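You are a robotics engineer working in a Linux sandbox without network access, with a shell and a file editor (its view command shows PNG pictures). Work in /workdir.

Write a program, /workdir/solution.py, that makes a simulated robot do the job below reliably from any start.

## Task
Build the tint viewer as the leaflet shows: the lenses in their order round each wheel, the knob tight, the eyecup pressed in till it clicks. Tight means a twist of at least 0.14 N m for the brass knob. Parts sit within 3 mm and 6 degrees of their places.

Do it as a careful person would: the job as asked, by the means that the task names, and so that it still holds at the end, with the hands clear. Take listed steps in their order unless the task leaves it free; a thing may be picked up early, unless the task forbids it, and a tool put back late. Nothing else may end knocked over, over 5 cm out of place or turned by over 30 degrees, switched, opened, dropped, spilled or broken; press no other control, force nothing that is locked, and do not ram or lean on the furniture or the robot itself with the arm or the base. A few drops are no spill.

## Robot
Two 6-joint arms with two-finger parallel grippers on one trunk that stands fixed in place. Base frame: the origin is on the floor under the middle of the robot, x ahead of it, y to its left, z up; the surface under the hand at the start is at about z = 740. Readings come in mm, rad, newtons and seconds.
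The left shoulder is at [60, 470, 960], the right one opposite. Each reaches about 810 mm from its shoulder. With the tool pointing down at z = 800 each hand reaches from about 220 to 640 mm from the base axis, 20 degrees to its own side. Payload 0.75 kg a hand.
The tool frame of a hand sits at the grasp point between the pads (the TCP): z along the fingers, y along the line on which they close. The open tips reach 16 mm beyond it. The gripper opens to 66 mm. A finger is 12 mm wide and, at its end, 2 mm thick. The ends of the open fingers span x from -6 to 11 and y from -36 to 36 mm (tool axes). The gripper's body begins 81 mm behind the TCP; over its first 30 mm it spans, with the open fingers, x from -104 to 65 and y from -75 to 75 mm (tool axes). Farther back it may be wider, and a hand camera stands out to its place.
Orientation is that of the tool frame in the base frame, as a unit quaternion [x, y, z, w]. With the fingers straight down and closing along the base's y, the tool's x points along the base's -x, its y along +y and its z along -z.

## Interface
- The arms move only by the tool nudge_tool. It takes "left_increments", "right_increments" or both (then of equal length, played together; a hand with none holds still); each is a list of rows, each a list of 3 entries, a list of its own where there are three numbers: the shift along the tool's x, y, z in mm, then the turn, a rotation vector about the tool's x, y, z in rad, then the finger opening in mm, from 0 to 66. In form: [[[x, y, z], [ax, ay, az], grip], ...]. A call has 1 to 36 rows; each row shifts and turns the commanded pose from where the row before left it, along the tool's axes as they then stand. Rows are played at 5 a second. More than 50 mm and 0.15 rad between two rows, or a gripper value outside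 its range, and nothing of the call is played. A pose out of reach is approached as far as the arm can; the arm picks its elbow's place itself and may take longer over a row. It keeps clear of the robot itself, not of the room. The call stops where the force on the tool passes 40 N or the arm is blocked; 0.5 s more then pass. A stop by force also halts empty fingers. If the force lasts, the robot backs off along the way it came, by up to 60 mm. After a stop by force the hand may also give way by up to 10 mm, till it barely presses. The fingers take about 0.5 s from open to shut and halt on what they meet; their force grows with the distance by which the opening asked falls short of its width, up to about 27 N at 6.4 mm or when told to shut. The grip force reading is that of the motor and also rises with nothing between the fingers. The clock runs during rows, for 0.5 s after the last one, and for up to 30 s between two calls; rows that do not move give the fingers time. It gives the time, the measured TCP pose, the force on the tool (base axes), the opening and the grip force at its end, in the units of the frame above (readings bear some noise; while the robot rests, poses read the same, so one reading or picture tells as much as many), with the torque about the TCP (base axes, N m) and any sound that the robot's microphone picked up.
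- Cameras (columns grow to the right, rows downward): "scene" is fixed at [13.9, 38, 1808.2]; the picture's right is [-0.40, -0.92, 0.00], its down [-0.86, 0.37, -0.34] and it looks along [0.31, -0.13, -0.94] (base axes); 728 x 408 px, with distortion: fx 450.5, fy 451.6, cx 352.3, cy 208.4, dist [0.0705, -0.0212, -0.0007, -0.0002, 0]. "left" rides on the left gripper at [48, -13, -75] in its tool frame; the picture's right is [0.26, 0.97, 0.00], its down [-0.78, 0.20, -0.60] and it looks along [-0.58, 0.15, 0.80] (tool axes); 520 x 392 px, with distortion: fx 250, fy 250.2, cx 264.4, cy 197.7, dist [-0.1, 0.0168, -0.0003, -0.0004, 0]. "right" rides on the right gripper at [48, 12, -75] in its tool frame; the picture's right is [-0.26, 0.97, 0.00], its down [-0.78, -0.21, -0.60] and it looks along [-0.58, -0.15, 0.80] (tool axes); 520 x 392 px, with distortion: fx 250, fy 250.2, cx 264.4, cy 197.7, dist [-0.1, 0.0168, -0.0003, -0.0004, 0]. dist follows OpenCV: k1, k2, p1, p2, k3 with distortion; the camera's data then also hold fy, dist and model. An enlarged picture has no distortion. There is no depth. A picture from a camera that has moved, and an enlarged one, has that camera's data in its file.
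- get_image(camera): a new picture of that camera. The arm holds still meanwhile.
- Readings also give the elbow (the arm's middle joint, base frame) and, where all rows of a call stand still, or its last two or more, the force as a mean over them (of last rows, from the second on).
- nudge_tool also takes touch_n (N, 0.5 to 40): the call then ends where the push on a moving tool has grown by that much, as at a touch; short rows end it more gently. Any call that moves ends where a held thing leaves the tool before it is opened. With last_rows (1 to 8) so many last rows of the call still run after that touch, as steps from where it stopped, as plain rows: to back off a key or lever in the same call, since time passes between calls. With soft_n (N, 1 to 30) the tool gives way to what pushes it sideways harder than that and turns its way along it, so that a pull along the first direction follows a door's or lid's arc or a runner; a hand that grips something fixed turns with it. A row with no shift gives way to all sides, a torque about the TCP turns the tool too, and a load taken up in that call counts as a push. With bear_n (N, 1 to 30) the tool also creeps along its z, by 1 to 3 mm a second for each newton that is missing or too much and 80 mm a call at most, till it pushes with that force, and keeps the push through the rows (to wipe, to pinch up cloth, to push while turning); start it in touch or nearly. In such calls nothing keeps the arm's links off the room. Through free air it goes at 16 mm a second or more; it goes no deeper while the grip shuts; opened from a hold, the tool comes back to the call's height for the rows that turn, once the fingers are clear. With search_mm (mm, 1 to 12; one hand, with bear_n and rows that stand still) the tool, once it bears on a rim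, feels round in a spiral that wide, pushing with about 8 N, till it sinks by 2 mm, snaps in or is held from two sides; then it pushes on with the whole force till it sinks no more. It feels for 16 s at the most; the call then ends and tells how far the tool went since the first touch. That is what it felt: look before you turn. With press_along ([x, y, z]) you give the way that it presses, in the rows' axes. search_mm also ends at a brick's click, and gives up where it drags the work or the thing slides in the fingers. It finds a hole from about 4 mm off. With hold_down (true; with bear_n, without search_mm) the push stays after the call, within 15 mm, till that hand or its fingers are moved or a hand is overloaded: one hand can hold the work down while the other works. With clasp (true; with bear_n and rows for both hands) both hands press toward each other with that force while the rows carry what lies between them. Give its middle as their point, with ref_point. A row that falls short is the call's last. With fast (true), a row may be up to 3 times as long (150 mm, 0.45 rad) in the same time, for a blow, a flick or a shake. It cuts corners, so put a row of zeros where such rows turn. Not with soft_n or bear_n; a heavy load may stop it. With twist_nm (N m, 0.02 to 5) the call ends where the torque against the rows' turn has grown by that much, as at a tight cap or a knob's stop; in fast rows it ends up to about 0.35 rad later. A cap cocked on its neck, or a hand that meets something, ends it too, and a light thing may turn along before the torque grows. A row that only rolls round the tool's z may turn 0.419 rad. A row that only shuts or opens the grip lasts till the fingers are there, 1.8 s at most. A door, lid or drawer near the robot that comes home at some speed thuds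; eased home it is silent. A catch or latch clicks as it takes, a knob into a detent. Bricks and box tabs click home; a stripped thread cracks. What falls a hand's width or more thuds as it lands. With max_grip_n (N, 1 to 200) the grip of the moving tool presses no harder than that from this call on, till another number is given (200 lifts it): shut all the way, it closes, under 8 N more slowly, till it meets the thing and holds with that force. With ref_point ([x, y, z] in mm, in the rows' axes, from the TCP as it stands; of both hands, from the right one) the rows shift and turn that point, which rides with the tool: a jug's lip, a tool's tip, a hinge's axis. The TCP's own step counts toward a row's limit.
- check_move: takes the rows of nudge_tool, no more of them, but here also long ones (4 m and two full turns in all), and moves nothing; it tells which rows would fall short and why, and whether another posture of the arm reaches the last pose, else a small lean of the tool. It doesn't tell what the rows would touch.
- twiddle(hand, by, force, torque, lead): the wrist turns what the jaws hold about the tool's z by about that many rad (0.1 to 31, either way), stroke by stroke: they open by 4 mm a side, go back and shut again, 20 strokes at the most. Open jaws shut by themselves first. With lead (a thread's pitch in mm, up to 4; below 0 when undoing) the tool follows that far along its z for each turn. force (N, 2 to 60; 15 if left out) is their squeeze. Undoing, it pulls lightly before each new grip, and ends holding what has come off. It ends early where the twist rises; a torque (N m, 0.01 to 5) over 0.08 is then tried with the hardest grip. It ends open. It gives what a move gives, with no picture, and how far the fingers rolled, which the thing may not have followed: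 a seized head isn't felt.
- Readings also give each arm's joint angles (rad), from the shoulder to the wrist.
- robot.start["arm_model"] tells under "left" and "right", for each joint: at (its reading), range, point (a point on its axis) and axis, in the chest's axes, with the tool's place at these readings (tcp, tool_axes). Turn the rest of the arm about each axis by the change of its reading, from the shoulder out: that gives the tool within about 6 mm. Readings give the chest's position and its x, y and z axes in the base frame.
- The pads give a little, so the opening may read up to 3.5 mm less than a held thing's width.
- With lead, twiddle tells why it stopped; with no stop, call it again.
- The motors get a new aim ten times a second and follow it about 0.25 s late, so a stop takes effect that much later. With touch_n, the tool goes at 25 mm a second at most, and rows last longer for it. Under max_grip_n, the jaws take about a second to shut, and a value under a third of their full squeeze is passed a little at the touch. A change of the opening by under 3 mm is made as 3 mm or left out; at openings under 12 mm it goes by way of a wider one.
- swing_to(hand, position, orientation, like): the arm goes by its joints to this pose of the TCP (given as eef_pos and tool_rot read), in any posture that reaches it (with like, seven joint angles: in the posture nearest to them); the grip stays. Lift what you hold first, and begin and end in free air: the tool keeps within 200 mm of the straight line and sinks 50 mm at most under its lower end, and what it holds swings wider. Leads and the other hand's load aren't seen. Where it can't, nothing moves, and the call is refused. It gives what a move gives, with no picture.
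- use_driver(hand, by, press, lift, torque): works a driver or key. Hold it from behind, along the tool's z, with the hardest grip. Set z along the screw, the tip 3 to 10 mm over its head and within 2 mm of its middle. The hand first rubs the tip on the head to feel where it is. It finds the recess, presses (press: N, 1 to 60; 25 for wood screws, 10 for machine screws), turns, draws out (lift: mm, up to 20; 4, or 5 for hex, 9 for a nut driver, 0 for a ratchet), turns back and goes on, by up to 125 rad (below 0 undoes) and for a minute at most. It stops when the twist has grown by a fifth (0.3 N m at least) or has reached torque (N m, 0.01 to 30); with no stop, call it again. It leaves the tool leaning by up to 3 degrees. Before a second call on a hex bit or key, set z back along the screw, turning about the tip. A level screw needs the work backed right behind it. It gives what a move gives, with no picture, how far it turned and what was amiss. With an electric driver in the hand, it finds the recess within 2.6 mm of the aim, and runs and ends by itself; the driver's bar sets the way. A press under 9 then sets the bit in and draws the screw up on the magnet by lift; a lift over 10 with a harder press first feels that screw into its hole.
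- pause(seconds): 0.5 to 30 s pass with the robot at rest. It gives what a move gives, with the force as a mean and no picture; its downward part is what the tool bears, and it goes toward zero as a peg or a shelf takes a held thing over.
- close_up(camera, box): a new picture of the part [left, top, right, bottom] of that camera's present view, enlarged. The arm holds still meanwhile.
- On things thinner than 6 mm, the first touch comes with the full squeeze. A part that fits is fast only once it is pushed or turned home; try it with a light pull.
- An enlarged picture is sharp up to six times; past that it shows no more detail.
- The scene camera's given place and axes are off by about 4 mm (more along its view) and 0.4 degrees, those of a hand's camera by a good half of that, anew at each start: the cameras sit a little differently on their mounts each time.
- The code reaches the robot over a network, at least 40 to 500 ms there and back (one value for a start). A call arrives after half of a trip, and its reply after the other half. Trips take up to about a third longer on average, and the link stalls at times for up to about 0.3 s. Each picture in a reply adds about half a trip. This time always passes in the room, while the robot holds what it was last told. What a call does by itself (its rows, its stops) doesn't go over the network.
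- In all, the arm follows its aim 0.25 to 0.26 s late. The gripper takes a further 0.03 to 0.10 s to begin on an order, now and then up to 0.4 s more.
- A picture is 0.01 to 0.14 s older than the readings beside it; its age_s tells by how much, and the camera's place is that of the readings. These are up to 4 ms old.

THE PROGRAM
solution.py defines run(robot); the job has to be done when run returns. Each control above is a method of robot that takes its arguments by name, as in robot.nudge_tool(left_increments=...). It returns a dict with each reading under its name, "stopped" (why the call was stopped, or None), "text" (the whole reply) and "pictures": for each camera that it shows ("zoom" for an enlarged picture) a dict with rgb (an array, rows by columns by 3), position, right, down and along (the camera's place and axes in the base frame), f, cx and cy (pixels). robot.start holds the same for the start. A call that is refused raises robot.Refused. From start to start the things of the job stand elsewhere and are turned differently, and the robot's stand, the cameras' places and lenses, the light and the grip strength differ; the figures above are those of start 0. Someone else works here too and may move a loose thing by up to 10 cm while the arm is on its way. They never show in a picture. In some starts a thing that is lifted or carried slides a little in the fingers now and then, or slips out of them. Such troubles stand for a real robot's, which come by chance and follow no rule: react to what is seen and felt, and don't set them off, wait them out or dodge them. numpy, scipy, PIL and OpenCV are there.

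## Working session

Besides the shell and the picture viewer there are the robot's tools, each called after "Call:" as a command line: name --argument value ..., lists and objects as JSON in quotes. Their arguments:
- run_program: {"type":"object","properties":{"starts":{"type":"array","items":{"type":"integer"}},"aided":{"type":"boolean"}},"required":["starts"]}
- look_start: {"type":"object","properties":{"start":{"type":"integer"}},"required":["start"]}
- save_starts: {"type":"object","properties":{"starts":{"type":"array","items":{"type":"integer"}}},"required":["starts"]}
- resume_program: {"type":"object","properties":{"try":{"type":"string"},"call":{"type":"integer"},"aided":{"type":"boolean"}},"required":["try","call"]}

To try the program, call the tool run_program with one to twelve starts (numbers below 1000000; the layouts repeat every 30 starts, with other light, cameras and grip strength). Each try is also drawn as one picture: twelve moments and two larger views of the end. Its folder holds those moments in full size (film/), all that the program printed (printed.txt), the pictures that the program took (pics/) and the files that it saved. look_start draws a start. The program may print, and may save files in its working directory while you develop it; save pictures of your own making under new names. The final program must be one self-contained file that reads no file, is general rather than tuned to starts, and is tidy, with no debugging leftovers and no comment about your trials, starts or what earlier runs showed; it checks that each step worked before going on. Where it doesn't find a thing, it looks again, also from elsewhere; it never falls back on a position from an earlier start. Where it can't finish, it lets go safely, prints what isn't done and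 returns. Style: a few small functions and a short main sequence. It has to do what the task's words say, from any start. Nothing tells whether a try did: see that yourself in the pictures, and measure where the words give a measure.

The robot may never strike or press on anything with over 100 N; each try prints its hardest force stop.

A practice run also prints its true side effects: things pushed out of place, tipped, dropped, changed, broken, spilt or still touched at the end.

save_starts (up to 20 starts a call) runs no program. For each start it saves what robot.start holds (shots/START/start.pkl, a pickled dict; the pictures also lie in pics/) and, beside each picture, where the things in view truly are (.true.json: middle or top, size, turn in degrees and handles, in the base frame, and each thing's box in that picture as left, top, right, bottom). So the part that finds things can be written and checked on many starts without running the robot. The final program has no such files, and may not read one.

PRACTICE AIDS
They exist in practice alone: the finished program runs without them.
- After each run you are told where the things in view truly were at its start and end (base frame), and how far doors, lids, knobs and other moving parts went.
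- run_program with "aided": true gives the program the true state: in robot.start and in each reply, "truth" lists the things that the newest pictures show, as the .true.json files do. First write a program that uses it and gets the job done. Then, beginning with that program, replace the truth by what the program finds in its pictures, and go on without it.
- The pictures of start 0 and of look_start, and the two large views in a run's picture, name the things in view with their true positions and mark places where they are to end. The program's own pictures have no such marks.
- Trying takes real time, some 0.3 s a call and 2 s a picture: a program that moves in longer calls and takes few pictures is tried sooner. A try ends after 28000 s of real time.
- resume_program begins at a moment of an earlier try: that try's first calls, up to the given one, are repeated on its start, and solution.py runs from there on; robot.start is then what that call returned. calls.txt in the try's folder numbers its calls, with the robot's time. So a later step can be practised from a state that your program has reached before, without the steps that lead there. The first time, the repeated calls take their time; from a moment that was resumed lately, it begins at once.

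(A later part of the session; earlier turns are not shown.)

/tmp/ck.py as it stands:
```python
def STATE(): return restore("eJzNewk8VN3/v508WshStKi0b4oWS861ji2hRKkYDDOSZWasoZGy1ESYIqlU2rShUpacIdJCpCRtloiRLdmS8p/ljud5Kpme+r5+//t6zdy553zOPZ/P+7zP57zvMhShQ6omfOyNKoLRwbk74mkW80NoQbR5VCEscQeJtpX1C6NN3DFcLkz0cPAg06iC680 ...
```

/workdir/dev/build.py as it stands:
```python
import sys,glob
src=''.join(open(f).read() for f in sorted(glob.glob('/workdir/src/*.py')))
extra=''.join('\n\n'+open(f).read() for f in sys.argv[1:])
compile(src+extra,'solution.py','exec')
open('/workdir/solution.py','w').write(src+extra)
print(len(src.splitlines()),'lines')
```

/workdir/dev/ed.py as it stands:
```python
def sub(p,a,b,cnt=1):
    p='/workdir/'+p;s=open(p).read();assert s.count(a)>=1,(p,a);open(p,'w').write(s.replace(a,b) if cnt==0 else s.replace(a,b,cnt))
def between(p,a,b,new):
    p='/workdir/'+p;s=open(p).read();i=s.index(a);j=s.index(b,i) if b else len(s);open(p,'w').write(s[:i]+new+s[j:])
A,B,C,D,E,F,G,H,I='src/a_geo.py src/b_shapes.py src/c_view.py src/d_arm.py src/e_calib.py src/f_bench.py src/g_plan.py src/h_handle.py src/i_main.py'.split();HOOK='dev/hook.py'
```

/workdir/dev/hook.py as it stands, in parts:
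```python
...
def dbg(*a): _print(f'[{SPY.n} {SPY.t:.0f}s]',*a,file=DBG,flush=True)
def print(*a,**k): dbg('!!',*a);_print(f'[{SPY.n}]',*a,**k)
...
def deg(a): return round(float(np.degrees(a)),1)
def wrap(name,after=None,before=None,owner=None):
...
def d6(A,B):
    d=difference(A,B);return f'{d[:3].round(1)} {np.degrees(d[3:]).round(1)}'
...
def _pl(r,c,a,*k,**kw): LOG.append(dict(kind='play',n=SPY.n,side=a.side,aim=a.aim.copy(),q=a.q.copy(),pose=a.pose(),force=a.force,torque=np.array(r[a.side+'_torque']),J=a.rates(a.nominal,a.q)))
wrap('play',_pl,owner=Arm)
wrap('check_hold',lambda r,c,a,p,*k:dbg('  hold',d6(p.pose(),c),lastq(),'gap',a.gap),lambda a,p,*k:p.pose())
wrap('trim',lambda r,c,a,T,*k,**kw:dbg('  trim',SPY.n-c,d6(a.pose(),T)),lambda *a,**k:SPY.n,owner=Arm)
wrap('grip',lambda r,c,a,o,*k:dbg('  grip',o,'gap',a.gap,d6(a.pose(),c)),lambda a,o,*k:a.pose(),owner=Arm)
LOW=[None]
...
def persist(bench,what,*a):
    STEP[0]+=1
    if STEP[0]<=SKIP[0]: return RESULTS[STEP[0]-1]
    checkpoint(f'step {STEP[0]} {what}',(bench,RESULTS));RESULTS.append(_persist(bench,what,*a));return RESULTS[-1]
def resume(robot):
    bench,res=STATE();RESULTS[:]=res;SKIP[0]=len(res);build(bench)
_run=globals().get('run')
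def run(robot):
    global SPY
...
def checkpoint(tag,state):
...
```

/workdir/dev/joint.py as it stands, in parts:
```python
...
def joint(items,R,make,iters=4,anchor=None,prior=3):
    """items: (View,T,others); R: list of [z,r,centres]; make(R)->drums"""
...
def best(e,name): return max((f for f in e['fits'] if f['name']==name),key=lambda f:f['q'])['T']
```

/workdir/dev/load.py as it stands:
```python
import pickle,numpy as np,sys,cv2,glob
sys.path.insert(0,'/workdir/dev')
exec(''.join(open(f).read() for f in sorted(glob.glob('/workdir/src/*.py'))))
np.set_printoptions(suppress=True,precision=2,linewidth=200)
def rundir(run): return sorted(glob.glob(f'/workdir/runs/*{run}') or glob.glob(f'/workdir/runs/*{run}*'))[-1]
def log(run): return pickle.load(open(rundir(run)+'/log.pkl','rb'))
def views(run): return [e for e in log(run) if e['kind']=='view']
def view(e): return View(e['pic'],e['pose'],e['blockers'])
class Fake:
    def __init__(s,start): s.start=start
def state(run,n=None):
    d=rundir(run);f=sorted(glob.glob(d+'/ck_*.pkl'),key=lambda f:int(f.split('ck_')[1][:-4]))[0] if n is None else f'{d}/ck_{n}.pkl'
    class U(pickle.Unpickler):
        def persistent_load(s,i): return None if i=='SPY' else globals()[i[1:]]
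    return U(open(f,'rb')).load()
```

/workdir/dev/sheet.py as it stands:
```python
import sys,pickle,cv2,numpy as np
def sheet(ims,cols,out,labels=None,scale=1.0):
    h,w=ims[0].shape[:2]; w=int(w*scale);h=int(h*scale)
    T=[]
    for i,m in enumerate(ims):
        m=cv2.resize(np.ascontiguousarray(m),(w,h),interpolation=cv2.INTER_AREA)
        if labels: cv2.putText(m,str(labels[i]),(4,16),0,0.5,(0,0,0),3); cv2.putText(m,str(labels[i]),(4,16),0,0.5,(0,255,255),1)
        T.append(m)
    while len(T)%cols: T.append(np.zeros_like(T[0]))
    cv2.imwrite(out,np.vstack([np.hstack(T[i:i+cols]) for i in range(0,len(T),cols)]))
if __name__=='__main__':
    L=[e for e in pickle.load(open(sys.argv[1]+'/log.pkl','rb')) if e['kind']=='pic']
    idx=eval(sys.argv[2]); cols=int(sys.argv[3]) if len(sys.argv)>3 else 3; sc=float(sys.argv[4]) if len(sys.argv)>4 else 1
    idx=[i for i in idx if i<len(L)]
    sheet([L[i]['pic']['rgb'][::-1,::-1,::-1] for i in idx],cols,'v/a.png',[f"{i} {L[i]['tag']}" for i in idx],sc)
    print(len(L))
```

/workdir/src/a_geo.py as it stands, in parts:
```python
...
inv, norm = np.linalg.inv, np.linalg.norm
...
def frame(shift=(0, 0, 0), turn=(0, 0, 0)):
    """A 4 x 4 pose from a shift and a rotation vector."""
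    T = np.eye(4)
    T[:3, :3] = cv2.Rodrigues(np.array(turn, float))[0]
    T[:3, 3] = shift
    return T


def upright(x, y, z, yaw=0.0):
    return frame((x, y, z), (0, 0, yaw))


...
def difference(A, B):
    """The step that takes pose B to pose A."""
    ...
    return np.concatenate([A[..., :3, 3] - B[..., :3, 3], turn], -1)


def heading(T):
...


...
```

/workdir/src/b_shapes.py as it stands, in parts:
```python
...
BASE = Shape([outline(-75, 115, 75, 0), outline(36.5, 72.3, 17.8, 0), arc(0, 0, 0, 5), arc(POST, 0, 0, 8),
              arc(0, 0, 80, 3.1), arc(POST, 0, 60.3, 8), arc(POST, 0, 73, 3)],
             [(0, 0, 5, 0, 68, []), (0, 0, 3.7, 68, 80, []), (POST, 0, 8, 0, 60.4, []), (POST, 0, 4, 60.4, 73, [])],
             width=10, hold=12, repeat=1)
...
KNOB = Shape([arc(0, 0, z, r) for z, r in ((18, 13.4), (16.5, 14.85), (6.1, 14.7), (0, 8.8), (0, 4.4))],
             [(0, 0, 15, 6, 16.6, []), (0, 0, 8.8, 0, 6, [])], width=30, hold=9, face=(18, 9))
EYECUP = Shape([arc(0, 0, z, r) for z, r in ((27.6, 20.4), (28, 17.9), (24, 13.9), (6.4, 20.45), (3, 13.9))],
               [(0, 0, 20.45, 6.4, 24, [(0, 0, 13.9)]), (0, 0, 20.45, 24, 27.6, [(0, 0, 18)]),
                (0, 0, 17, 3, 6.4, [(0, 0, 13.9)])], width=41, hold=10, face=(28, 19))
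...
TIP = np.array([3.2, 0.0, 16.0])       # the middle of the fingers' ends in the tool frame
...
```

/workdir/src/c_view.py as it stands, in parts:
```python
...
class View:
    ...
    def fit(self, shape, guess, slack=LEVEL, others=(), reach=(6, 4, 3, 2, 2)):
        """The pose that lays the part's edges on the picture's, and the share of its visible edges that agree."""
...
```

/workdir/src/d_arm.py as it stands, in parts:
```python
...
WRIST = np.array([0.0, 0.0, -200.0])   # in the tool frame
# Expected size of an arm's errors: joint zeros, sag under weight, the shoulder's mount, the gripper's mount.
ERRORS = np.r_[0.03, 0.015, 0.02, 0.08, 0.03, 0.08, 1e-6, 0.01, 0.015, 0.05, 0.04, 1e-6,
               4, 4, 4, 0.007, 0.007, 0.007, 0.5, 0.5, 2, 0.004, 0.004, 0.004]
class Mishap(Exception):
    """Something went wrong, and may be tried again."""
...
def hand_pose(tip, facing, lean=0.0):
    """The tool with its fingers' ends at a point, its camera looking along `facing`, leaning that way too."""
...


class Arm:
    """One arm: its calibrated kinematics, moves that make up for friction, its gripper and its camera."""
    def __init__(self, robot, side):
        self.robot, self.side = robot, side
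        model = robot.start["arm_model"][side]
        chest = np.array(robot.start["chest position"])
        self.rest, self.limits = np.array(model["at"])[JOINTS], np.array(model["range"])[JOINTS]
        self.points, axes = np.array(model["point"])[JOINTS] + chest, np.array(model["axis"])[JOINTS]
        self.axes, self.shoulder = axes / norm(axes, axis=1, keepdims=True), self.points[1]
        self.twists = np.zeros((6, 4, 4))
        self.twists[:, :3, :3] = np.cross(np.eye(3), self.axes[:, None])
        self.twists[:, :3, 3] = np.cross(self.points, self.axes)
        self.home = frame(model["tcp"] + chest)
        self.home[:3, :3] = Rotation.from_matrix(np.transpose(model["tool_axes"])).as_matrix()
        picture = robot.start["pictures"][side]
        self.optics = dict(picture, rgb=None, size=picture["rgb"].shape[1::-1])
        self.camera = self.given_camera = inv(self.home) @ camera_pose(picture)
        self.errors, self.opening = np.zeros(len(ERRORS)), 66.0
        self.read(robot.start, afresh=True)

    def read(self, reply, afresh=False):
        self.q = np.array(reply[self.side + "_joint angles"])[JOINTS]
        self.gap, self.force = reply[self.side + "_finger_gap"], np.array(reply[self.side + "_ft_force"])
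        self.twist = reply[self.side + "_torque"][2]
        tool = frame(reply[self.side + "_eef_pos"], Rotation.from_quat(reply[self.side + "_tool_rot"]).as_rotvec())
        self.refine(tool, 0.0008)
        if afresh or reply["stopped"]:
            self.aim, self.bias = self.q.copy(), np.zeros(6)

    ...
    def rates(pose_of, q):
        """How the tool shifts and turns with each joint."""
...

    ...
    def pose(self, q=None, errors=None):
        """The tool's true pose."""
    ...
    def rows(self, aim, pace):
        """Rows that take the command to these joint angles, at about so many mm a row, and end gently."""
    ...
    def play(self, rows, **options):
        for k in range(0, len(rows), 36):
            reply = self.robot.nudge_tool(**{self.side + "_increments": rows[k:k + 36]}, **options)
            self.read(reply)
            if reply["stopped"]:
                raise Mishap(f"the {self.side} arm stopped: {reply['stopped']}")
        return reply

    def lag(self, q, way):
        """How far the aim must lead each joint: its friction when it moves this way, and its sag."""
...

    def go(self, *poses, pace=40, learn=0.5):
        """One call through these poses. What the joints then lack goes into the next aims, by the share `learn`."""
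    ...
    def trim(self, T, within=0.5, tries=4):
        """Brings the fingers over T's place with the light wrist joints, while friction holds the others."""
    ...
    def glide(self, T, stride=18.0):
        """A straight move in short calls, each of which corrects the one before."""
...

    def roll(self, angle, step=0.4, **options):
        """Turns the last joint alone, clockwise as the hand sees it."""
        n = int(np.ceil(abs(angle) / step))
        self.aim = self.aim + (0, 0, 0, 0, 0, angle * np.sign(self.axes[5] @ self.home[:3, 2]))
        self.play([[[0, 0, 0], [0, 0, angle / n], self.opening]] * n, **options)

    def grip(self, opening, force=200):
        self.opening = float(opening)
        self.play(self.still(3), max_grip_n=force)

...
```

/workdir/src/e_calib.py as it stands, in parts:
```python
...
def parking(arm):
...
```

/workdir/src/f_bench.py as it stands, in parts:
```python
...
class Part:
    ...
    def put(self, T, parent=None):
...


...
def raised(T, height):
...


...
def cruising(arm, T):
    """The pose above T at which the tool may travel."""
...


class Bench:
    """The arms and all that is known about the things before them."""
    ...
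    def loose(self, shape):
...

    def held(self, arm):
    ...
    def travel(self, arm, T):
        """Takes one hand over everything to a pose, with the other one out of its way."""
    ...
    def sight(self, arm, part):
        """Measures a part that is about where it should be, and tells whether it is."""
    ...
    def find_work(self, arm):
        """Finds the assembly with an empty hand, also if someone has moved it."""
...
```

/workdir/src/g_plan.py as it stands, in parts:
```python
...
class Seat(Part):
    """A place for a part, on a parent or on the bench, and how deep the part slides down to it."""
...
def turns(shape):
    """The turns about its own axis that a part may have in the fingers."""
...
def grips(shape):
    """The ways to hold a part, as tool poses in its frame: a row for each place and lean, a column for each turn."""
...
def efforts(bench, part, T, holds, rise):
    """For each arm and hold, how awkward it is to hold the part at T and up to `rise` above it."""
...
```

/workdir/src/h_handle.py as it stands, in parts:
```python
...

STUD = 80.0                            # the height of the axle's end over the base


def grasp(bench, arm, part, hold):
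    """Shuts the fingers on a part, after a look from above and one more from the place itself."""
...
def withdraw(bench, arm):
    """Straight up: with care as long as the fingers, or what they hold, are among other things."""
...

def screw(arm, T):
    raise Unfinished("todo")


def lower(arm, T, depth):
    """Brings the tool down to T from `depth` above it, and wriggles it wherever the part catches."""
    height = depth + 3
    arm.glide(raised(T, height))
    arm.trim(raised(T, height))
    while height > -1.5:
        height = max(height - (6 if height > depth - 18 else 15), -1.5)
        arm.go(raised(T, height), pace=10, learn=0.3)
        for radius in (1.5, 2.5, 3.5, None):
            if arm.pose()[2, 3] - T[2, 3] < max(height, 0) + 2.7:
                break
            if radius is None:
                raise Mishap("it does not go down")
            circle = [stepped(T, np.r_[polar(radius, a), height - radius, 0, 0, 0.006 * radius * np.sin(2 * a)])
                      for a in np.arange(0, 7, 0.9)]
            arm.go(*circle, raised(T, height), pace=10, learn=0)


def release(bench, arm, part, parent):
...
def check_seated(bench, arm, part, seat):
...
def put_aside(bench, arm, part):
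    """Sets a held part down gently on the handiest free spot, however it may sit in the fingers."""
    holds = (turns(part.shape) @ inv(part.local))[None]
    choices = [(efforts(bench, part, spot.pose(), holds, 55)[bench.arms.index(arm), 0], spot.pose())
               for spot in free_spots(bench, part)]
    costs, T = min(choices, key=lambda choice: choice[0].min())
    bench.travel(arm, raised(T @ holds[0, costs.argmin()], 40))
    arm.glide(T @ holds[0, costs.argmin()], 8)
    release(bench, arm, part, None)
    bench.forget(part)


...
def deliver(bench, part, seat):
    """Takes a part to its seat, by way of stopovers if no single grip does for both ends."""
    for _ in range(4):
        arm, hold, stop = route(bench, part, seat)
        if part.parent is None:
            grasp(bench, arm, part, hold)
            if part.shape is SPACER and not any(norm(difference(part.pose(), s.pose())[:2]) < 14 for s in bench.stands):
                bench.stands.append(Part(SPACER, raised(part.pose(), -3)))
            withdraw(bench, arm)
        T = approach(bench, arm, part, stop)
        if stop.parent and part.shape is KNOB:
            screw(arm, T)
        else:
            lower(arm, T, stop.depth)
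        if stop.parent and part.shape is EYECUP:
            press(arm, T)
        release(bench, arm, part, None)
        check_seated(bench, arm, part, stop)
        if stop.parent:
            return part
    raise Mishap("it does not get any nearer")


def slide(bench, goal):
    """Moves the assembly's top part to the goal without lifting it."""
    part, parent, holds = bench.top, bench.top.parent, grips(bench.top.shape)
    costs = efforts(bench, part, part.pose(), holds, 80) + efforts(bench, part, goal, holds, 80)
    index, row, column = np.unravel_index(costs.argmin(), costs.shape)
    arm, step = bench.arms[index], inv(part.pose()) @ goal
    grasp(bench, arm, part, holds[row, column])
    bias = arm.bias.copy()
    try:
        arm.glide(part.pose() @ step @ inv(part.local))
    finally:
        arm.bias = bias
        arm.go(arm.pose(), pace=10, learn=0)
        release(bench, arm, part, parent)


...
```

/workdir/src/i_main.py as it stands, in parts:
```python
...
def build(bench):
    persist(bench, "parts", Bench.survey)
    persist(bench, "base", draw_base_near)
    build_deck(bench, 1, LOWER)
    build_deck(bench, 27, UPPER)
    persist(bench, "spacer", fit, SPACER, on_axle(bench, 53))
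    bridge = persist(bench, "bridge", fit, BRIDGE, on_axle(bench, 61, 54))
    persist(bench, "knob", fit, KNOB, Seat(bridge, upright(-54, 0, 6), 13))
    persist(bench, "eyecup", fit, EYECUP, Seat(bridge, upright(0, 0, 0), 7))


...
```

```bash
cd /workdir
python3 - <<'E'
exec(open('/workdir/dev/load.py').read())
P=[e for r in ('023_start3','022_start3','020_start3') for e in log(r) if e['kind']=='play' and e['side']=='right']
X=np.array([e['aim']-e['q'] for e in P]);Y=np.array([-(e['J'][:3].T@e['force']/1000+e['J'][3:].T@e['torque']) for e in P])
sel=[i for i,e in enumerate(P) if 834<=e['n']<=846 and i<110]
for i in sel: print(P[i]['n'],(X[i]*1000).round(0),Y[i].round(2),P[i]['force'],P[i]['torque'])
for j in range(6):
    ok=abs(X[:,j])>1e-6;c=np.polyfit(X[ok,j],Y[ok,j],1);print(j,c,np.std(Y[ok,j]-np.polyval(c,X[ok,j])).round(3),np.ptp(X[:,j]).round(3))
E
python3 dev/show.py 023_start3 "c[829,838,843]" 3 1 raw
```

```text
834 [  0. -13.   1.   2.  -0.   4.] [-0.04  0.14  0.39  0.02  0.27  0.  ] [0.9 1.2 0. ] [-0.04  0.    0.  ]
835 [ 1.  5.  1.  0. -3.  4.] [-0.18 -0.4  -1.31 -0.04 -0.96  0.02] [-3.6 -3.9  0.2] [ 0.05 -0.09  0.03]
836 [ 1.  8.  7. -0.  2.  4.] [-0.11  0.55  0.37  0.04  0.04  0.02] [0.2 0.5 1. ] [-0.08  0.    0.02]
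837 [ 1.  5.  6.  0. -5.  4.] [-0.18 -0.09 -0.64 -0.06 -0.54 -0.04] [-2.1 -1.9  0.4] [-0.01 -0.05 -0.04]
839 [ 1.  9. 13.  1. -5.  4.] [ 0.12  5.77  2.92  0.23 -0.23  0.  ] [ 0.1 -0.2 10.9] [-0.21  0.09 -0.01]
840 [ 1. 17.  8.  1. -3.  5.] [-0.2   5.93  2.51  0.03 -0.59 -0.  ] [-2.  -1.8 11.5] [-0.06  0.07 -0.01]
841 [  0.  19.  15.   1. -18.   5.] [-0.16  5.93  1.74  0.03 -1.36 -0.01] [-4.1 -4.4 12.4] [-0.14  0.12 -0.02]
842 [  0.  25.  20.   1. -23.   4.] [ 0.38  9.14  3.09  0.26 -1.71  0.02] [-4.2 -6.1 18.7] [-0.19  0.21  0.  ]
844 [  1.  32.  18.   1. -21.   2.] [ 0.3   9.07  2.84  0.23 -1.85 -0.05] [-5.1 -6.8 18.7] [-0.17  0.14 -0.06]
845 [  1.  37.  23.   1. -27.   3.] [-0.05 12.77  4.33  0.19 -2.33 -0.09] [-6.8 -7.7 26.1] [-0.33  0.21 -0.11]
846 [  1.  45.  26.   1. -39.   3.] [ 0.45 12.46  2.58  0.4  -3.79 -0.07] [-10.7 -13.8  27.2] [-0.4   0.17 -0.1 ]
0 [12.83  0.  ] 0.24 0.012
1 [103.93   1.47] 1.685 0.082
2 [36.98  0.05] 0.923 0.04
3 [-1.87  0.07] 0.107 0.044
4 [59.69  0.33] 0.503 0.046
5 [4.31 0.01] 0.042 0.059
19
```

View /workdir/v/a.png

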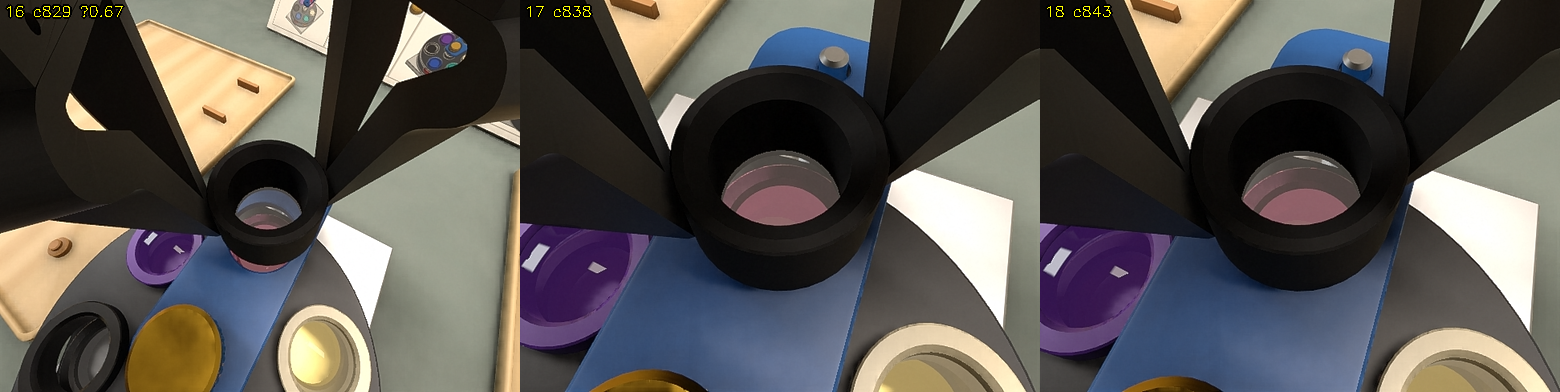

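```bash
cd /workdir
python3 - <<'E'
exec(open('/workdir/dev/ed.py').read())
sub(D,'''# Expected size''','''STIFFNESS = np.array([45, 250, 170, 10, 90, 6])        # of the joints, in N m per rad
# Expected size''')
sub(D,"self.errors, self.opening = np.zeros(len(ERRORS)), 66.0","self.errors, self.opening, self.sounds = np.zeros(len(ERRORS)), 66.0, \"\"")
sub(D,'''        self.twist = reply[self.side + "_torque"][2]
''','''        self.twist, self.sounds = reply[self.side + "_torque"][2], self.sounds + str(reply.get("heard", ""))
''')
sub(D,'''            if reply["stopped"]:
                raise''','''            if reply["stopped"] and not ("twist_nm" in options and "torque" in reply["stopped"]):
                raise''')
between(D,'    def roll(','    def grip(','''    def push(self, q, force):
        """Leans on what the fingers touch at these joint angles, straight down, with about so many N."""
        levers = self.rates(lambda q: self.pose(q) @ frame(TIP), q)[2] / 1000
        self.play(self.rows(q + self.lag(q, np.clip(-levers / 0.1, -1, 1)) - force * levers / STIFFNESS, 5))

    def rolled(self):
        """How far the hand is turned clockwise, as it sees it, on the last joint."""
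        return self.aim[5] * np.sign(self.axes[5] @ self.home[:3, 2])

    def roll(self, goal, step=0.4, **options):
        """Turns the last joint alone; tells whether the twist stopped it."""
        angle = goal - self.rolled()
        n = int(abs(angle) / step) + 1
        self.aim = self.aim + (0, 0, 0, 0, 0, angle * np.sign(self.axes[5] @ self.home[:3, 2]))
        return self.play([[[0, 0, 0], [0, 0, angle / n], self.opening]] * n, **options)["stopped"]

''')
between(H,'def screw(','def lower(','')
between(H,'        if stop.parent and part.shape is KNOB:','        release(bench, arm, part, None)\n        check_seated','''        lower(arm, T, stop.depth)
''')
sub(H,'def slide(','''def best_hold(bench, part, holds, *poses):
    """The arm and the hold that suit these poses of a part best."""
    costs = sum(efforts(bench, part, T, holds, 60) for T in poses)
    index, row, column = np.unravel_index(costs.argmin(), costs.shape)
    return bench.arms[index], holds[row, column]


def press_home(bench, cup):
    """Presses on the eyecup's rim with the fingers' ends, harder and harder until it clicks."""
    if any("click" in arm.sounds for arm in bench.arms):
        return
    arm, hold = best_hold(bench, cup, (turns(EYECUP) @ hand_pose((0, 0, 28), 0))[None], cup.pose())
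    arm.opening = 33.0
    bench.travel(arm, raised(cup.pose() @ hold, 35))
    if not bench.sight(arm, bench.top):
        bench.find_work(arm)
        raise Mishap("the base has moved")
    T = cup.pose() @ hold
    arm.glide(raised(T, 4))
    arm.trim(raised(T, 4))
    arm.go(raised(T, -2), pace=10, learn=0)
    q = arm.q
    for force in (6, 11, 16, 20, 24, 27, 30):
        arm.push(q, force)
        if "click" in arm.sounds:
            break
    arm.push(arm.q, 0)
    withdraw(bench, arm)
    if "click" not in arm.sounds:
        raise Mishap("it does not click")


def slide(''')
sub(HOOK,"wrap('play',_pl,owner=Arm)","""wrap('play',_pl,owner=Arm)
wrap('push',lambda r,c,a,q,f:dbg('  push',f,d6(a.pose(),a.pose(q)),a.force,((a.aim-a.q)*1000).round(),'gap',a.gap),owner=Arm)
wrap('roll',lambda r,c,a,g,*k,**kw:dbg('  roll %.2f'%a.rolled(),'twist',a.twist,'lag %.3f'%(a.aim-a.q)[5],difference(a.pose(),c)[:3],a.force,r or '') if g>c0[0] else None,lambda a,*k,**kw:(c0.__setitem__(0,a.rolled()),a.pose())[1],owner=Arm)
c0=[0]""")
E
cat > /tmp/t.py <<'E'
def test(robot):
    bench,res=STATE();bridge=res[-1]
    for a in bench.arms:a.sounds=''
    cup=fit(bench,EYECUP,Seat(bridge,upright(0,0,2),5))
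    checkpoint('cup placed',(bench,res,cup))
    press_home(bench,cup)
    bench.sight(bench.arms[1],cup);bench.sight(bench.arms[1],bench.top)
E
python3 dev/build.py dev/hook.py /tmp/ck.py /tmp/t.py
```

```text
1307 lines
```

Call:
resume_program --try "020_start3" --call 727

```text
start 3: the program ran to its end; ended at 1100 s after 38 calls; force stops 0; side effects: none; picture: runs/024_start3/film.png
truly, at the start (base frame, mm): tint viewer base middle [520.0, -65.0, 787.0], turned -84.0 degrees; white spacer middle [339.0, 84.0, 755.0], turned -90.0 degrees; white spacer middle [409.0, 84.0, 755.0], turned -90.0 degrees; white spacer middle [339.0, -244.0, 755.0], turned -90.0 degrees; lens wheel middle [533.0, 230.0, 754.0], turned -90.0 degrees; red tint lens middle [407.0, -374.0, 752.0], turned -90.0 degrees; orange tint lens middle [337.0, 282.0, 752.0], turned -90.0 degrees; yellow tint lens middle [337.0, -306.0, 752.0], turned -90.0 degrees; green tint lens middle [407.0, 146.0, 752.0], turned -90.0 degrees; brown tint lens middle [337.0, 214.0, 752.0], turned -90.0 degrees; grey tint lens middle [399.0, -452.0, 752.0], turned 118.0 degrees; lens wheel middle [533.0, -390.0, 754.0], turned -90.0 degrees; blue tint lens middle [407.0, 282.0, 752.0], turned -90.0 degrees; teal tint lens middle [337.0, -442.0, 752.0], turned -90.0 degrees; cream tint lens middle [407.0, 214.0, 752.0], turned -90.0 degrees; pink tint lens middle [407.0, -306.0, 752.0], turned -90.0 degrees
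truly, at the end (base frame, mm): tint viewer base middle [376.0, -54.0, 787.0], turned -87.0 degrees; lens wheel middle [356.0, -55.0, 773.0], turned -85.0 degrees; yellow tint lens middle [387.0, -99.0, 771.0], turned 2.0 degrees; green tint lens middle [410.0, -50.0, 771.0], turned -25.0 degrees; grey tint lens middle [325.0, -11.0, 771.0], turned -147.0 degrees; lens wheel middle [356.0, -55.0, 799.0], turned -88.0 degrees; blue tint lens middle [302.0, -57.0, 797.0], turned -155.0 degrees; teal tint lens middle [330.0, -103.0, 797.0], turned 180.0 degrees; cream tint lens middle [385.0, -101.0, 797.0], turned -166.0 degrees; pink tint lens middle [409.0, -53.0, 797.0], turned -111.0 degrees; purple tint lens middle [381.0, -7.0, 797.0], turned -25.0 degrees; black tint lens middle [327.0, -9.0, 797.0], turned -105.0 degrees; blue bridge plate middle [403.0, -53.0, 819.0], turned -87.0 degrees; brass knob middle [409.0, -244.0, 753.0], turned -90.0 degrees; black eyecup middle [410.0, -52.0, 831.0], turned -100.0 degrees; bridge tray middle [458.0, 183.0, 747.0], turned -90.0 degrees
[765] Traceback (most recent call last):
  File "solution.py", line 1395, in run
    try: (globals().get('test') or (resume if 'STATE' in globals() else _run))(SPY)
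         ~~~~~~~~~~~~~~~~~~~~~~~~~~~~~~~~~~~~~~~~~~~~~~~~~~~~~~~~~~~~~~~~~~~~~^^^^^
  File "solution.py", line 1426, in test
    press_home(bench,cup)
    ~~~~~~~~~~^^^^^^^^^^^
  File "solution.py", line 1196, in press_home
    raise Mishap("it does not click")
<run_path>.Mishap: it does not click

[765] real 106 s, cpu 1 s
```

```bash
cd /workdir && cut -c1-200 runs/024_start3/dbg.txt | head -40
```

```text
[727 0s] route right lean 0.0 facing 30 48 from [ 484. -264.  746.] to [410. -52. 819.] 
[730 1057s]   sight EYECUP [-0.4 -0.5 -0.1] [ 0.  -0.  -0.3] 0.97
[736 1065s]   trim 1 [-0.6 -0.2  0.8] [0.2 0.2 0. ]
[737 1065s]   sight EYECUP [ 0.2  0.  -0.1] [ 0.  -0.  -0.1] 0.97
[738 1066s]   grip 0 gap 39.4 [-0.7  0.3 -0.2] [0.  0.2 0.1]
[741 1071s]   hold [-0.5 -0.1 -0.1] [-0.  -0.  -3.3] 0.97 gap 39.4
[742 1071s]   sight BRIDGE [ 1.2 -0.5 -1. ] [-0.   0.   0.1] 0.65
[743 1073s]   trim 0 [ 0.2  0.2 -2.6] [-0.4 -0.  -0.2]
[745 1075s]   lower 8>5.4(0.3) 2>3.3(1.2) -2>0.1(0.4) | [ 0.4 -0.1  0.1] [ 0.2 -0.  -0. ]
[746 1076s]   grip 50 gap 50.5 [0. 0. 0.] [0. 0. 0.]
[749 1079s]   sight EYECUP [ 0.3 -0.3  0.7] [ 0. -0. -0.] 0.96
[749 1079s] == checkpoint cup placed
[751 1080s]   sight BRIDGE [ 0.5 -0.2  0.5] [ 0.   0.  -0.6] 0.8
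[754 1084s]   trim 1 [-0.1 -0.2  2.7] [-0.1 -0.  -0.1]
[756 1087s]   push 6 [ 0.3  0.  -0.3] [0.1 0.  0.1] [-0.6 -0.5 10.3] [  0.   5.  35.  14. -13.   2.] gap 33.5
[757 1088s]   push 11 [ 0.3 -0.2 -0.4] [0.2 0.  0.1] [-0.1  1.1 16. ] [ -0.  18.  40.  14. -10.   2.] gap 33.5
[758 1089s]   TEXT heard: snap ['heard']
[758 1089s]   push 16 [ 0.  -0.6 -1.3] [ 0.3 -0.1  0.1] [ 2.5  1.5 22. ] [-0. 33. 39. 15. -1.  1.] gap 33.5
[759 1090s]   push 20 [ 0.  -0.7 -1.3] [ 0.2 -0.1  0.1] [ 2.3  2.6 25.6] [-1. 41. 46. 15. -1.  1.] gap 33.5
[760 1092s]   push 24 [-0.2 -0.9 -1.3] [ 0.2 -0.1 -0. ] [ 0.6  1.9 26.1] [-1. 51. 51. 15. -1. -0.] gap 33.5
[761 1093s]   push 27 [-0.2 -0.9 -1.3] [ 0.2 -0.1 -0. ] [ 3.3  4.3 29. ] [-1. 58. 56. 15. -1. -0.] gap 33.5
[762 1094s]   push 30 [-0.2 -1.  -1.3] [ 0.2 -0.1 -0. ] [ 3.   3.7 30.5] [-1. 65. 61. 15. -1. -0.] gap 33.5
[763 1097s]   push 0 [0.  0.5 0.2] [-0.  0. -0.] [-1.5 -0.8  7.7] [ -1.  -9.  29.  16. -17.  -3.] gap 33.5
[765 1100s] !! Traceback (most recent call last):
  File "solution.py", line 1395, in run
    try: (globals().get('test') or (resume if 'STATE' in globals() else _run))(SPY)
         ~~~~~~~~~~~~~~~~~~~~~~~~~~~~~~~~~~~~~~~~~~~~~~~~~~~~~~~~~~~~~~~~~~~~~^^^^^
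  File "solution.py", line 1426, in test
    press_home(bench,cup)
    ~~~~~~~~~~^^^^^^^^^^^
  File "solution.py", line 1196, in press_home
    raise Mishap("it does not click")
<run_path>.Mishap: it does not click

[765 1100s] !! real 106 s, cpu 1 s
```

```bash
cd /workdir
python3 - <<'E'
exec(open('/workdir/dev/ed.py').read())
sub(D,'''self.errors, self.opening, self.sounds = np.zeros(len(ERRORS)), 66.0, ""''','''self.errors, self.opening, self.clicked = np.zeros(len(ERRORS)), 66.0, False''')
sub(D,'''        self.twist, self.sounds = reply[self.side + "_torque"][2], self.sounds + str(reply.get("heard", ""))
''','''        self.twist = reply[self.side + "_torque"][2]
        self.clicked |= any(sound in str(reply.get("heard")) for sound in ("click", "snap"))
''')
sub(B,"width=30, hold=9, face=(18, 9))","width=30, hold=5, face=(18, 9))")
between(H,'def press_home','def slide(','''def hover_over_work(bench, part, holds, opening):
    """Brings the best suited hand over a part of the assembly; gives its arm and its hold."""
    arm, hold = best_hold(bench, part, holds, part.pose())
    arm.opening = opening
    bench.travel(arm, raised(part.pose() @ hold, 35))
    if not bench.sight(arm, bench.top):
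        bench.find_work(arm)
        raise Mishap("the base has moved")
    return arm, hold


def tighten(arm):
    """Turns on in small steps with the hardest grip; tells whether the twist is safely over the one asked for."""
    arm.grip(0)
    twists = [0.0] * 3
    while len(twists) < 10 and np.mean(twists[-3:]) < TIGHT + 0.1:
        arm.roll(arm.rolled() + 0.05)
        twists.append(arm.twist)
    return np.mean(twists[-3:]) > TIGHT + 0.03


def screw_home(bench, knob):
    """Runs the knob down its thread stroke by stroke, and tightens it."""
    arm, hold = hover_over_work(bench, knob, grips(KNOB)[:1], 42.0)
    for _ in range(12):
        arm.roll(-2.6)
        if not bench.sight(arm, knob):
            raise Mishap("it does not show on the axle")
        T = upright(*knob.pose()[:3, 3], heading(arm.pose() @ inv(hold))) @ hold
        arm.glide(T)
        arm.trim(T, 0.8, 2)
        arm.grip(0, 18)
        tight = arm.roll(2.5, 0.25, twist_nm=0.08) and tighten(arm)
        arm.grip(42)
        if tight:
            withdraw(bench, arm)
            return check_seated(bench, arm, knob, Seat(bench.top, upright(-54, 0, 6)))
    raise Mishap("it does not get tight")


def press_home(bench, cup):
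    """Presses on the eyecup's rim with the fingers' ends, harder and harder until it clicks."""
    if any(arm.clicked for arm in bench.arms):
        return
    arm, hold = hover_over_work(bench, cup, (turns(EYECUP) @ hand_pose((0, 0, 28), 0))[None], 33.0)
    T = cup.pose() @ hold
    arm.glide(raised(T, 5))
    arm.trim(raised(T, 5))
    arm.go(raised(T, -2), pace=10, learn=0)
    q = arm.q
    for force in (6, 11, 16, 20, 24, 27, 30, 33, 36):
        clicked = arm.clicked
        arm.push(q, force)
        if clicked or arm.force[2] > 35:
            break
    arm.push(arm.q, 0)
    withdraw(bench, arm)
    if not arm.clicked:
        raise Mishap("it does not click")


''')
between(H,'    part, parent, holds = bench.top','    bias = arm','''    part, parent, holds = bench.top, bench.top.parent, grips(bench.top.shape)
    step = inv(part.pose()) @ goal
    if part.shape is BASE:                        # the jaws push it squarely, so that it cannot slide out of them
        holds = holds[:, abs(holds[0, :, :2, 1] @ step[:2, 3]) > 0.8 * norm(step[:2, 3])]
    arm, hold = best_hold(bench, part, holds, part.pose(), goal)
    grasp(bench, arm, part, hold)
''')
sub(H,'''over the base
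''','''over the base
TIGHT = 0.14                           # N m
''')
sub(H,"sum(efforts(bench, part, T, holds, 60) for","sum(efforts(bench, part, T, holds, 80 if part.shape is BASE else 40) for")
between(I,'    persist(bench, "knob", fit',None,'''    knob = persist(bench, "knob", fit, KNOB, Seat(bridge, upright(-54, 0, 13.5), 6))
    persist(bench, "tightening the knob", screw_home, knob)
    for arm in bench.arms:
        arm.clicked = False
    cup = persist(bench, "eyecup", fit, EYECUP, Seat(bridge, upright(0, 0, 2), 5))
    persist(bench, "pressing the eyecup in", press_home, cup)


def clear_hands(arms, bench):
    """Sets down what a hand still holds, and takes both hands away."""
    for arm in arms:
        try:
            if bench and bench.held(arm):
                put_aside(bench, arm, bench.held(arm))
        except Mishap as mishap:
            print(f"setting a part down: {mishap}")
        try:
            arm.grip(min(arm.gap + 10, 66))
            arm.glide(cruising(arm, arm.pose()), 30)
            arm.go(parking(arm))
        except Mishap as mishap:
            print(f"clearing the hands: {mishap}")


def run(robot):
    arms, bench = [Arm(robot, side) for side in ("left", "right")], None
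    try:
        bench = Bench(arms)
        build(bench)
        print("The tint viewer is built.")
    except (Mishap, Unfinished) as trouble:
        print(f"The tint viewer is not finished, from this step on: {trouble}")
    clear_hands(arms, bench)
''')
sub(HOOK,"bench,res=STATE();RESULTS[:]=res;SKIP[0]=len(res);build(bench)","bench,res=STATE();RESULTS[:]=res;SKIP[0]=len(res)\n    for a in bench.arms:a.clicked=getattr(a,'clicked',False)\n    build(bench);clear_hands(bench.arms,bench)")
E
cat > /tmp/t.py <<'E'
_S=STATE
def STATE():
    b,r=_S();k=b.loose(KNOB)[0];k.put(raised(k.pose(),-6));return b,r
E
python3 dev/build.py dev/hook.py /tmp/ck.py /tmp/t.py
```

```text
1372 lines
```

Call:
resume_program --try "020_start3" --call 727

```text
start 3: the program ran to its end; ended at 1264 s after 137 calls; force stops 0; side effects: none; picture: runs/025_start3/film.png
truly, at the start (base frame, mm): tint viewer base middle [520.0, -65.0, 787.0], turned -84.0 degrees; white spacer middle [339.0, 84.0, 755.0], turned -90.0 degrees; white spacer middle [409.0, 84.0, 755.0], turned -90.0 degrees; white spacer middle [339.0, -244.0, 755.0], turned -90.0 degrees; lens wheel middle [533.0, 230.0, 754.0], turned -90.0 degrees; red tint lens middle [407.0, -374.0, 752.0], turned -90.0 degrees; orange tint lens middle [337.0, 282.0, 752.0], turned -90.0 degrees; yellow tint lens middle [337.0, -306.0, 752.0], turned -90.0 degrees; green tint lens middle [407.0, 146.0, 752.0], turned -90.0 degrees; brown tint lens middle [337.0, 214.0, 752.0], turned -90.0 degrees; grey tint lens middle [399.0, -452.0, 752.0], turned 118.0 degrees; lens wheel middle [533.0, -390.0, 754.0], turned -90.0 degrees; blue tint lens middle [407.0, 282.0, 752.0], turned -90.0 degrees;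 teal tint lens middle [337.0, -442.0, 752.0], turned -90.0 degrees; cream tint lens middle [407.0, 214.0, 752.0], turned -90.0 degrees; pink tint lens middle [407.0, -306.0, 752.0], turned -90.0 degrees
truly, at the end (base frame, mm): tint viewer base middle [374.0, -55.0, 787.0], turned -86.0 degrees; lens wheel middle [355.0, -56.0, 773.0], turned -84.0 degrees; orange tint lens middle [332.0, -105.0, 771.0], turned 19.0 degrees; yellow tint lens middle [386.0, -100.0, 771.0], turned 2.0 degrees; green tint lens middle [408.0, -51.0, 771.0], turned -25.0 degrees; grey tint lens middle [323.0, -12.0, 771.0], turned -147.0 degrees; lens wheel middle [354.0, -56.0, 799.0], turned -87.0 degrees; blue tint lens middle [300.0, -59.0, 797.0], turned -154.0 degrees; teal tint lens middle [330.0, -104.0, 797.0], turned -179.0 degrees; cream tint lens middle [384.0, -102.0, 797.0], turned -166.0 degrees; pink tint lens middle [408.0, -54.0, 797.0], turned -111.0 degrees; purple tint lens middle [379.0, -8.0, 797.0], turned -24.0 degrees; black tint lens middle [325.0, -11.0, 797.0], turned -105.0 degrees; blue bridge plate middle [401.0, -54.0, 819.0], turned -87.0 degrees; brass knob middle [355.0, -56.0, 831.0], turned -61.0 degrees; black eyecup middle [408.0, -53.0, 831.0], turned -109.0 degrees
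[864] real 310 s, cpu 5 s
```

```bash
cd /workdir && cut -c1-170 runs/025_start3/dbg.txt | grep -v "grip 42\|TEXT stopped" | head -90
```

```text
[727 0s] == checkpoint step 23 knob
[727 0s] route right lean 0.0 facing 30 48 from [ 409. -244.  745.] to [356. -55. 831.] 
[730 1057s]   sight KNOB [-0.2 -0.6 -0.6] [ 0.  0. -0.] 0.87
[736 1064s]   trim 1 [-0.3  0.  -1. ] [0.3 0.2 0.1]
[737 1064s]   sight KNOB [ 0.3 -0.  -0.3] [ 0.  0. -0.] 0.85
[738 1066s]   grip 0 gap 28.9 [-0.2  0.3  0.1] [-0.   0.1  0. ]
[741 1071s]   hold [0.3 0.6 0.4] [-0.  -0.  -2.3] 0.84 gap 28.9
[742 1071s]   sight BRIDGE [ 1.3 -1.   1. ] [-0.   0.  -0.2] 0.54
[744 1074s]   trim 1 [-0.1 -0.3 -1.6] [-0.4  0.1  0. ]
[746 1076s]   lower 9>7.5(1.2) 3>3.3(0.7) -2>-1.7(0.7) | [-0.7 -0.1 -1.7] [0.1 0.1 0.1]
[747 1077s]   grip 39 gap 38.9 [-0.1 -0.4 -0.7] [-0.1  0.   0. ]
[750 1080s]   sight KNOB [-0.3  0.1 -1.1] [ 0. -0. -0.] 0.88
[750 1080s] == checkpoint step 24 tightening the knob
[752 1081s]   sight BRIDGE [-0.2 -0.1 -0.9] [0.  0.  0.2] 0.72
[754 1084s]   sight KNOB [-0.4  1.  -0.4] [ 0.  0. -0.] 0.87
[758 1088s]   trim 2 [ 1.  -0.  -3.7] [ 0.3  0.  -0. ]
[759 1090s]   grip 0 gap 29.4 [ 0.1 -0.1 -0. ] [-0.1 -0.  -0.2]
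[760 1097s]   roll 2.50 twist 0.04 lag 0.009 [-1.26  0.43 -0.01] [ 1.5  2.3 -0.5] 
[763 1102s]   sight KNOB [-0.1 -0.2 -1.1] [ 0. -0. -0.] 0.91
[766 1106s]   trim 2 [ 0.3  0.6 -0.9] [ 0.2  0.1 -0.2]
[767 1107s]   grip 0 gap 29.4 [-1.2 -1.2  0. ] [-0.3  0.4  0. ]
[768 1116s]   roll 2.50 twist 0.05 lag 0.002 [ 0.5  -1.32  0.37] [-0.2 -1.2 -0.1] 
[771 1120s]   sight KNOB [-0.7 -1.1 -1.3] [ 0.  0. -0.] 0.88
[774 1124s]   trim 2 [ 0.  -0.   2.4] [0.2 0.3 0.2]
[775 1126s]   grip 0 gap 29.4 [ 0.7  0.3 -0.1] [ 0.1 -0.1 -0. ]
[776 1133s]   roll 2.50 twist 0.04 lag 0.007 [-0.67  0.17 -0.37] [ 0.9 -0.1 -0.7] 
[779 1137s]   sight KNOB [-0.2  0.2 -0.7] [ 0. -0. -0.] 0.91
[780 1139s]   trim 0 [ 0.1 -0.6  0.9] [ 0.1 -0.  -0.1]
[781 1141s]   grip 0 gap 29.4 [-0.5  0.  -0.5] [0. 0. 0.]
[782 1145s]   roll 2.50 twist 0.09 lag 0.009 [ 0.55 -0.55 -1.02] [0.  0.3 0.5] 
[785 1150s]   sight KNOB [ 0.2 -0.3 -1.3] [ 0. -0. -0.] 0.9
[787 1153s]   trim 1 [ 0.1  0.1 -0.8] [-0.1 -0.1  0.1]
[788 1154s]   grip 0 gap 29.4 [0.5 0.3 0. ] [0.2 0.  0.1]
[789 1160s]   roll 2.50 twist 0.04 lag 0.006 [-0.81 -0.02 -0.58] [ 1.6  2.2 -0.7] 
[792 1164s]   sight KNOB [-0.2  0.2 -0.9] [ 0. -0. -0.] 0.87
[793 1166s]   trim 0 [-0.3  0.2 -0.3] [0.  0.1 0.2]
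[794 1167s]   grip 0 gap 29.4 [ 0.6 -0.5  0.3] [-0.1 -0.2  0. ]
[795 1172s]   roll 2.50 twist 0.05 lag 0.007 [-0.06 -0.22 -0.26] [-0.1 -0.4  2. ] 
[798 1177s]   sight KNOB [-0.2 -0.1 -1.2] [ 0. -0.  0.] 0.88
[800 1180s]   trim 1 [-0.2  0.5  1.2] [0.1 0.1 0. ]
[801 1182s]   grip 0 gap 29.4 [ 0.4 -0.7  0. ] [-0.   0.1 -0.2]
[802 1186s]   roll 2.50 twist 0.02 lag 0.009 [-0.14 -0.32 -0.59] [ 1.5  1.3 -1.1] 
[805 1191s]   sight KNOB [-0.  -0.2 -1. ] [-0. -0. -0.] 0.87
[806 1192s]   trim 0 [ 0.6 -0.2  0.4] [ 0.1 -0.  -0.1]
[807 1194s]   grip 0 gap 29.4 [ 0.3  0.3 -0.1] [ 0.1 -0.1  0. ]
[808 1197s]   STOP nudge_tool stopped in row 9 (right hand): the torque grew by the amount asked; the commanded pose is now the measured one
[808 1197s]   roll -0.63 twist -0.15 lag 0.000 [-0.49 -0.62 -1.04] [0.8 1.3 1.1] stopped in row 9 (right hand): the torque grew by the amount asked; the commanded pose is
[809 1198s]   grip 0 gap 28.9 [ 0.   0.1 -0.2] [0.1 0.  0.3]
[810 1199s]   roll -0.58 twist 0.16 lag 0.037 [-0.   -0.02 -0.01] [ 0.   0.5 -2.1] 
[811 1200s]   roll -0.53 twist 0.15 lag 0.036 [-0.   -0.02 -0.01] [ 0.1 -1.3 -2.2] 
[812 1200s]   roll -0.48 twist 0.19 lag 0.034 [-0.08  0.01  0.01] [-0.2 -1.3 -2.8] 
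[813 1201s]   roll -0.43 twist 0.2 lag 0.040 [ 0.02 -0.    0.  ] [-1.5 -1.6 -2.6] 
[814 1202s]   roll -0.38 twist 0.19 lag 0.043 [-0.01 -0.04 -0.11] [-0.2 -2.  -5.6] 
[815 1203s]   roll -0.33 twist 0.24 lag 0.048 [-0.08  0.02  0.01] [ 0.1 -1.  -5. ] 
[816 1204s]   roll -0.28 twist 0.26 lag 0.050 [-0.01 -0.12  0.  ] [-0.3 -0.4 -5. ] 
[820 1208s]   sight KNOB [-1.1 -0.8 -0.1] [ 0. -0.  0.] 0.89
[820 1208s] == checkpoint step 25 eyecup
[820 1208s] route right lean 0.0 facing 30 48 from [ 484. -264.  746.] to [411. -53. 819.] 
[822 1211s]   sight EYECUP [-0.5 -0.5 -0.2] [ 0.  -0.  -0.5] 0.94
[829 1220s]   trim 2 [ 0.   0.5 -0.2] [0.1 0.2 0.2]
[830 1220s]   sight EYECUP [ 0.2 -0.  -0.2] [ 0.  -0.  -0.1] 0.98
[831 1221s]   grip 0 gap 39.4 [-0.2  0.4 -0.1] [ 0.  0. -0.]
[834 1226s]   hold [-0.2  0.4  0. ] [-0.  -0.1  6.4] 0.93 gap 39.4
[835 1226s]   sight BRIDGE [-0.7 -0.3 -1. ] [0.  0.  0.8] 0.67
[840 1232s]   trim 4 [ 0.2 -0.4  1. ] [ 0.4 -0.4 -0.1]
[842 1235s]   lower 8>10.1(2.1) 2>3.9(0.3) -2>0.4(0.3) | [-0.1 -0.3  0.4] [ 0.1 -0.   0.1]
[843 1236s]   grip 50 gap 50.5 [-0.1  0.5 -0.1] [-0.  -0.2 -0.1]
[846 1239s]   sight EYECUP [-0.4 -0.5  0.8] [ 0. -0. -0.] 0.96
[846 1239s] == checkpoint step 26 pressing the eyecup in
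[848 1240s]   sight BRIDGE [ 0.  -0.5  0.2] [ 0.   0.  -0.5] 0.79
[852 1246s]   trim 2 [0.2 0.1 0.9] [-0.2  0.1 -0. ]
[854 1248s]   push 6 [-0.2 -0.3 -0.2] [ 0.1 -0.1 -0. ] [ 1.6  1.1 13.1] [ 2. 23. 17. -3.  1. 17.] gap 33.5
[855 1249s]   push 11 [-0.3 -0.5 -0.3] [ 0.2 -0.2 -0. ] [ 2.5  3.2 18.3] [ 1. 36. 22. -3.  4. 17.] gap 33.5
[856 1250s]   TEXT heard: snap ['heard']
[856 1250s]   push 16 [-0.3 -0.9 -1.1] [ 0.  -0.1 -0.1] [ 3.   4.  19.7] [ 1. 45. 31. -3.  2. 15.] gap 33.5
[857 1252s]   push 20 [-0.3 -0.8 -1.2] [ 0.  -0.1 -0.1] [ 2.4  3.4 25.3] [ 1. 53. 38. -3.  2. 15.] gap 33.5
[858 1254s]   push 0 [-0.2  0.1  0.2] [-0. -0. -0.] [0.2 0.8 5.5] [ 1.  6. 15. -2. -6. 16.] gap 33.5
[861 1258s]   grip 65.4 gap 65.3 [-0.4  0.2 -0.3] [-0.   0.  -0.2]
[863 1260s]   grip 43.5 gap 43.5 [0.5 0.7 3.4] [ 0.4 -0.3  0. ]
[864 1264s] !! real 310 s, cpu 5 s
```

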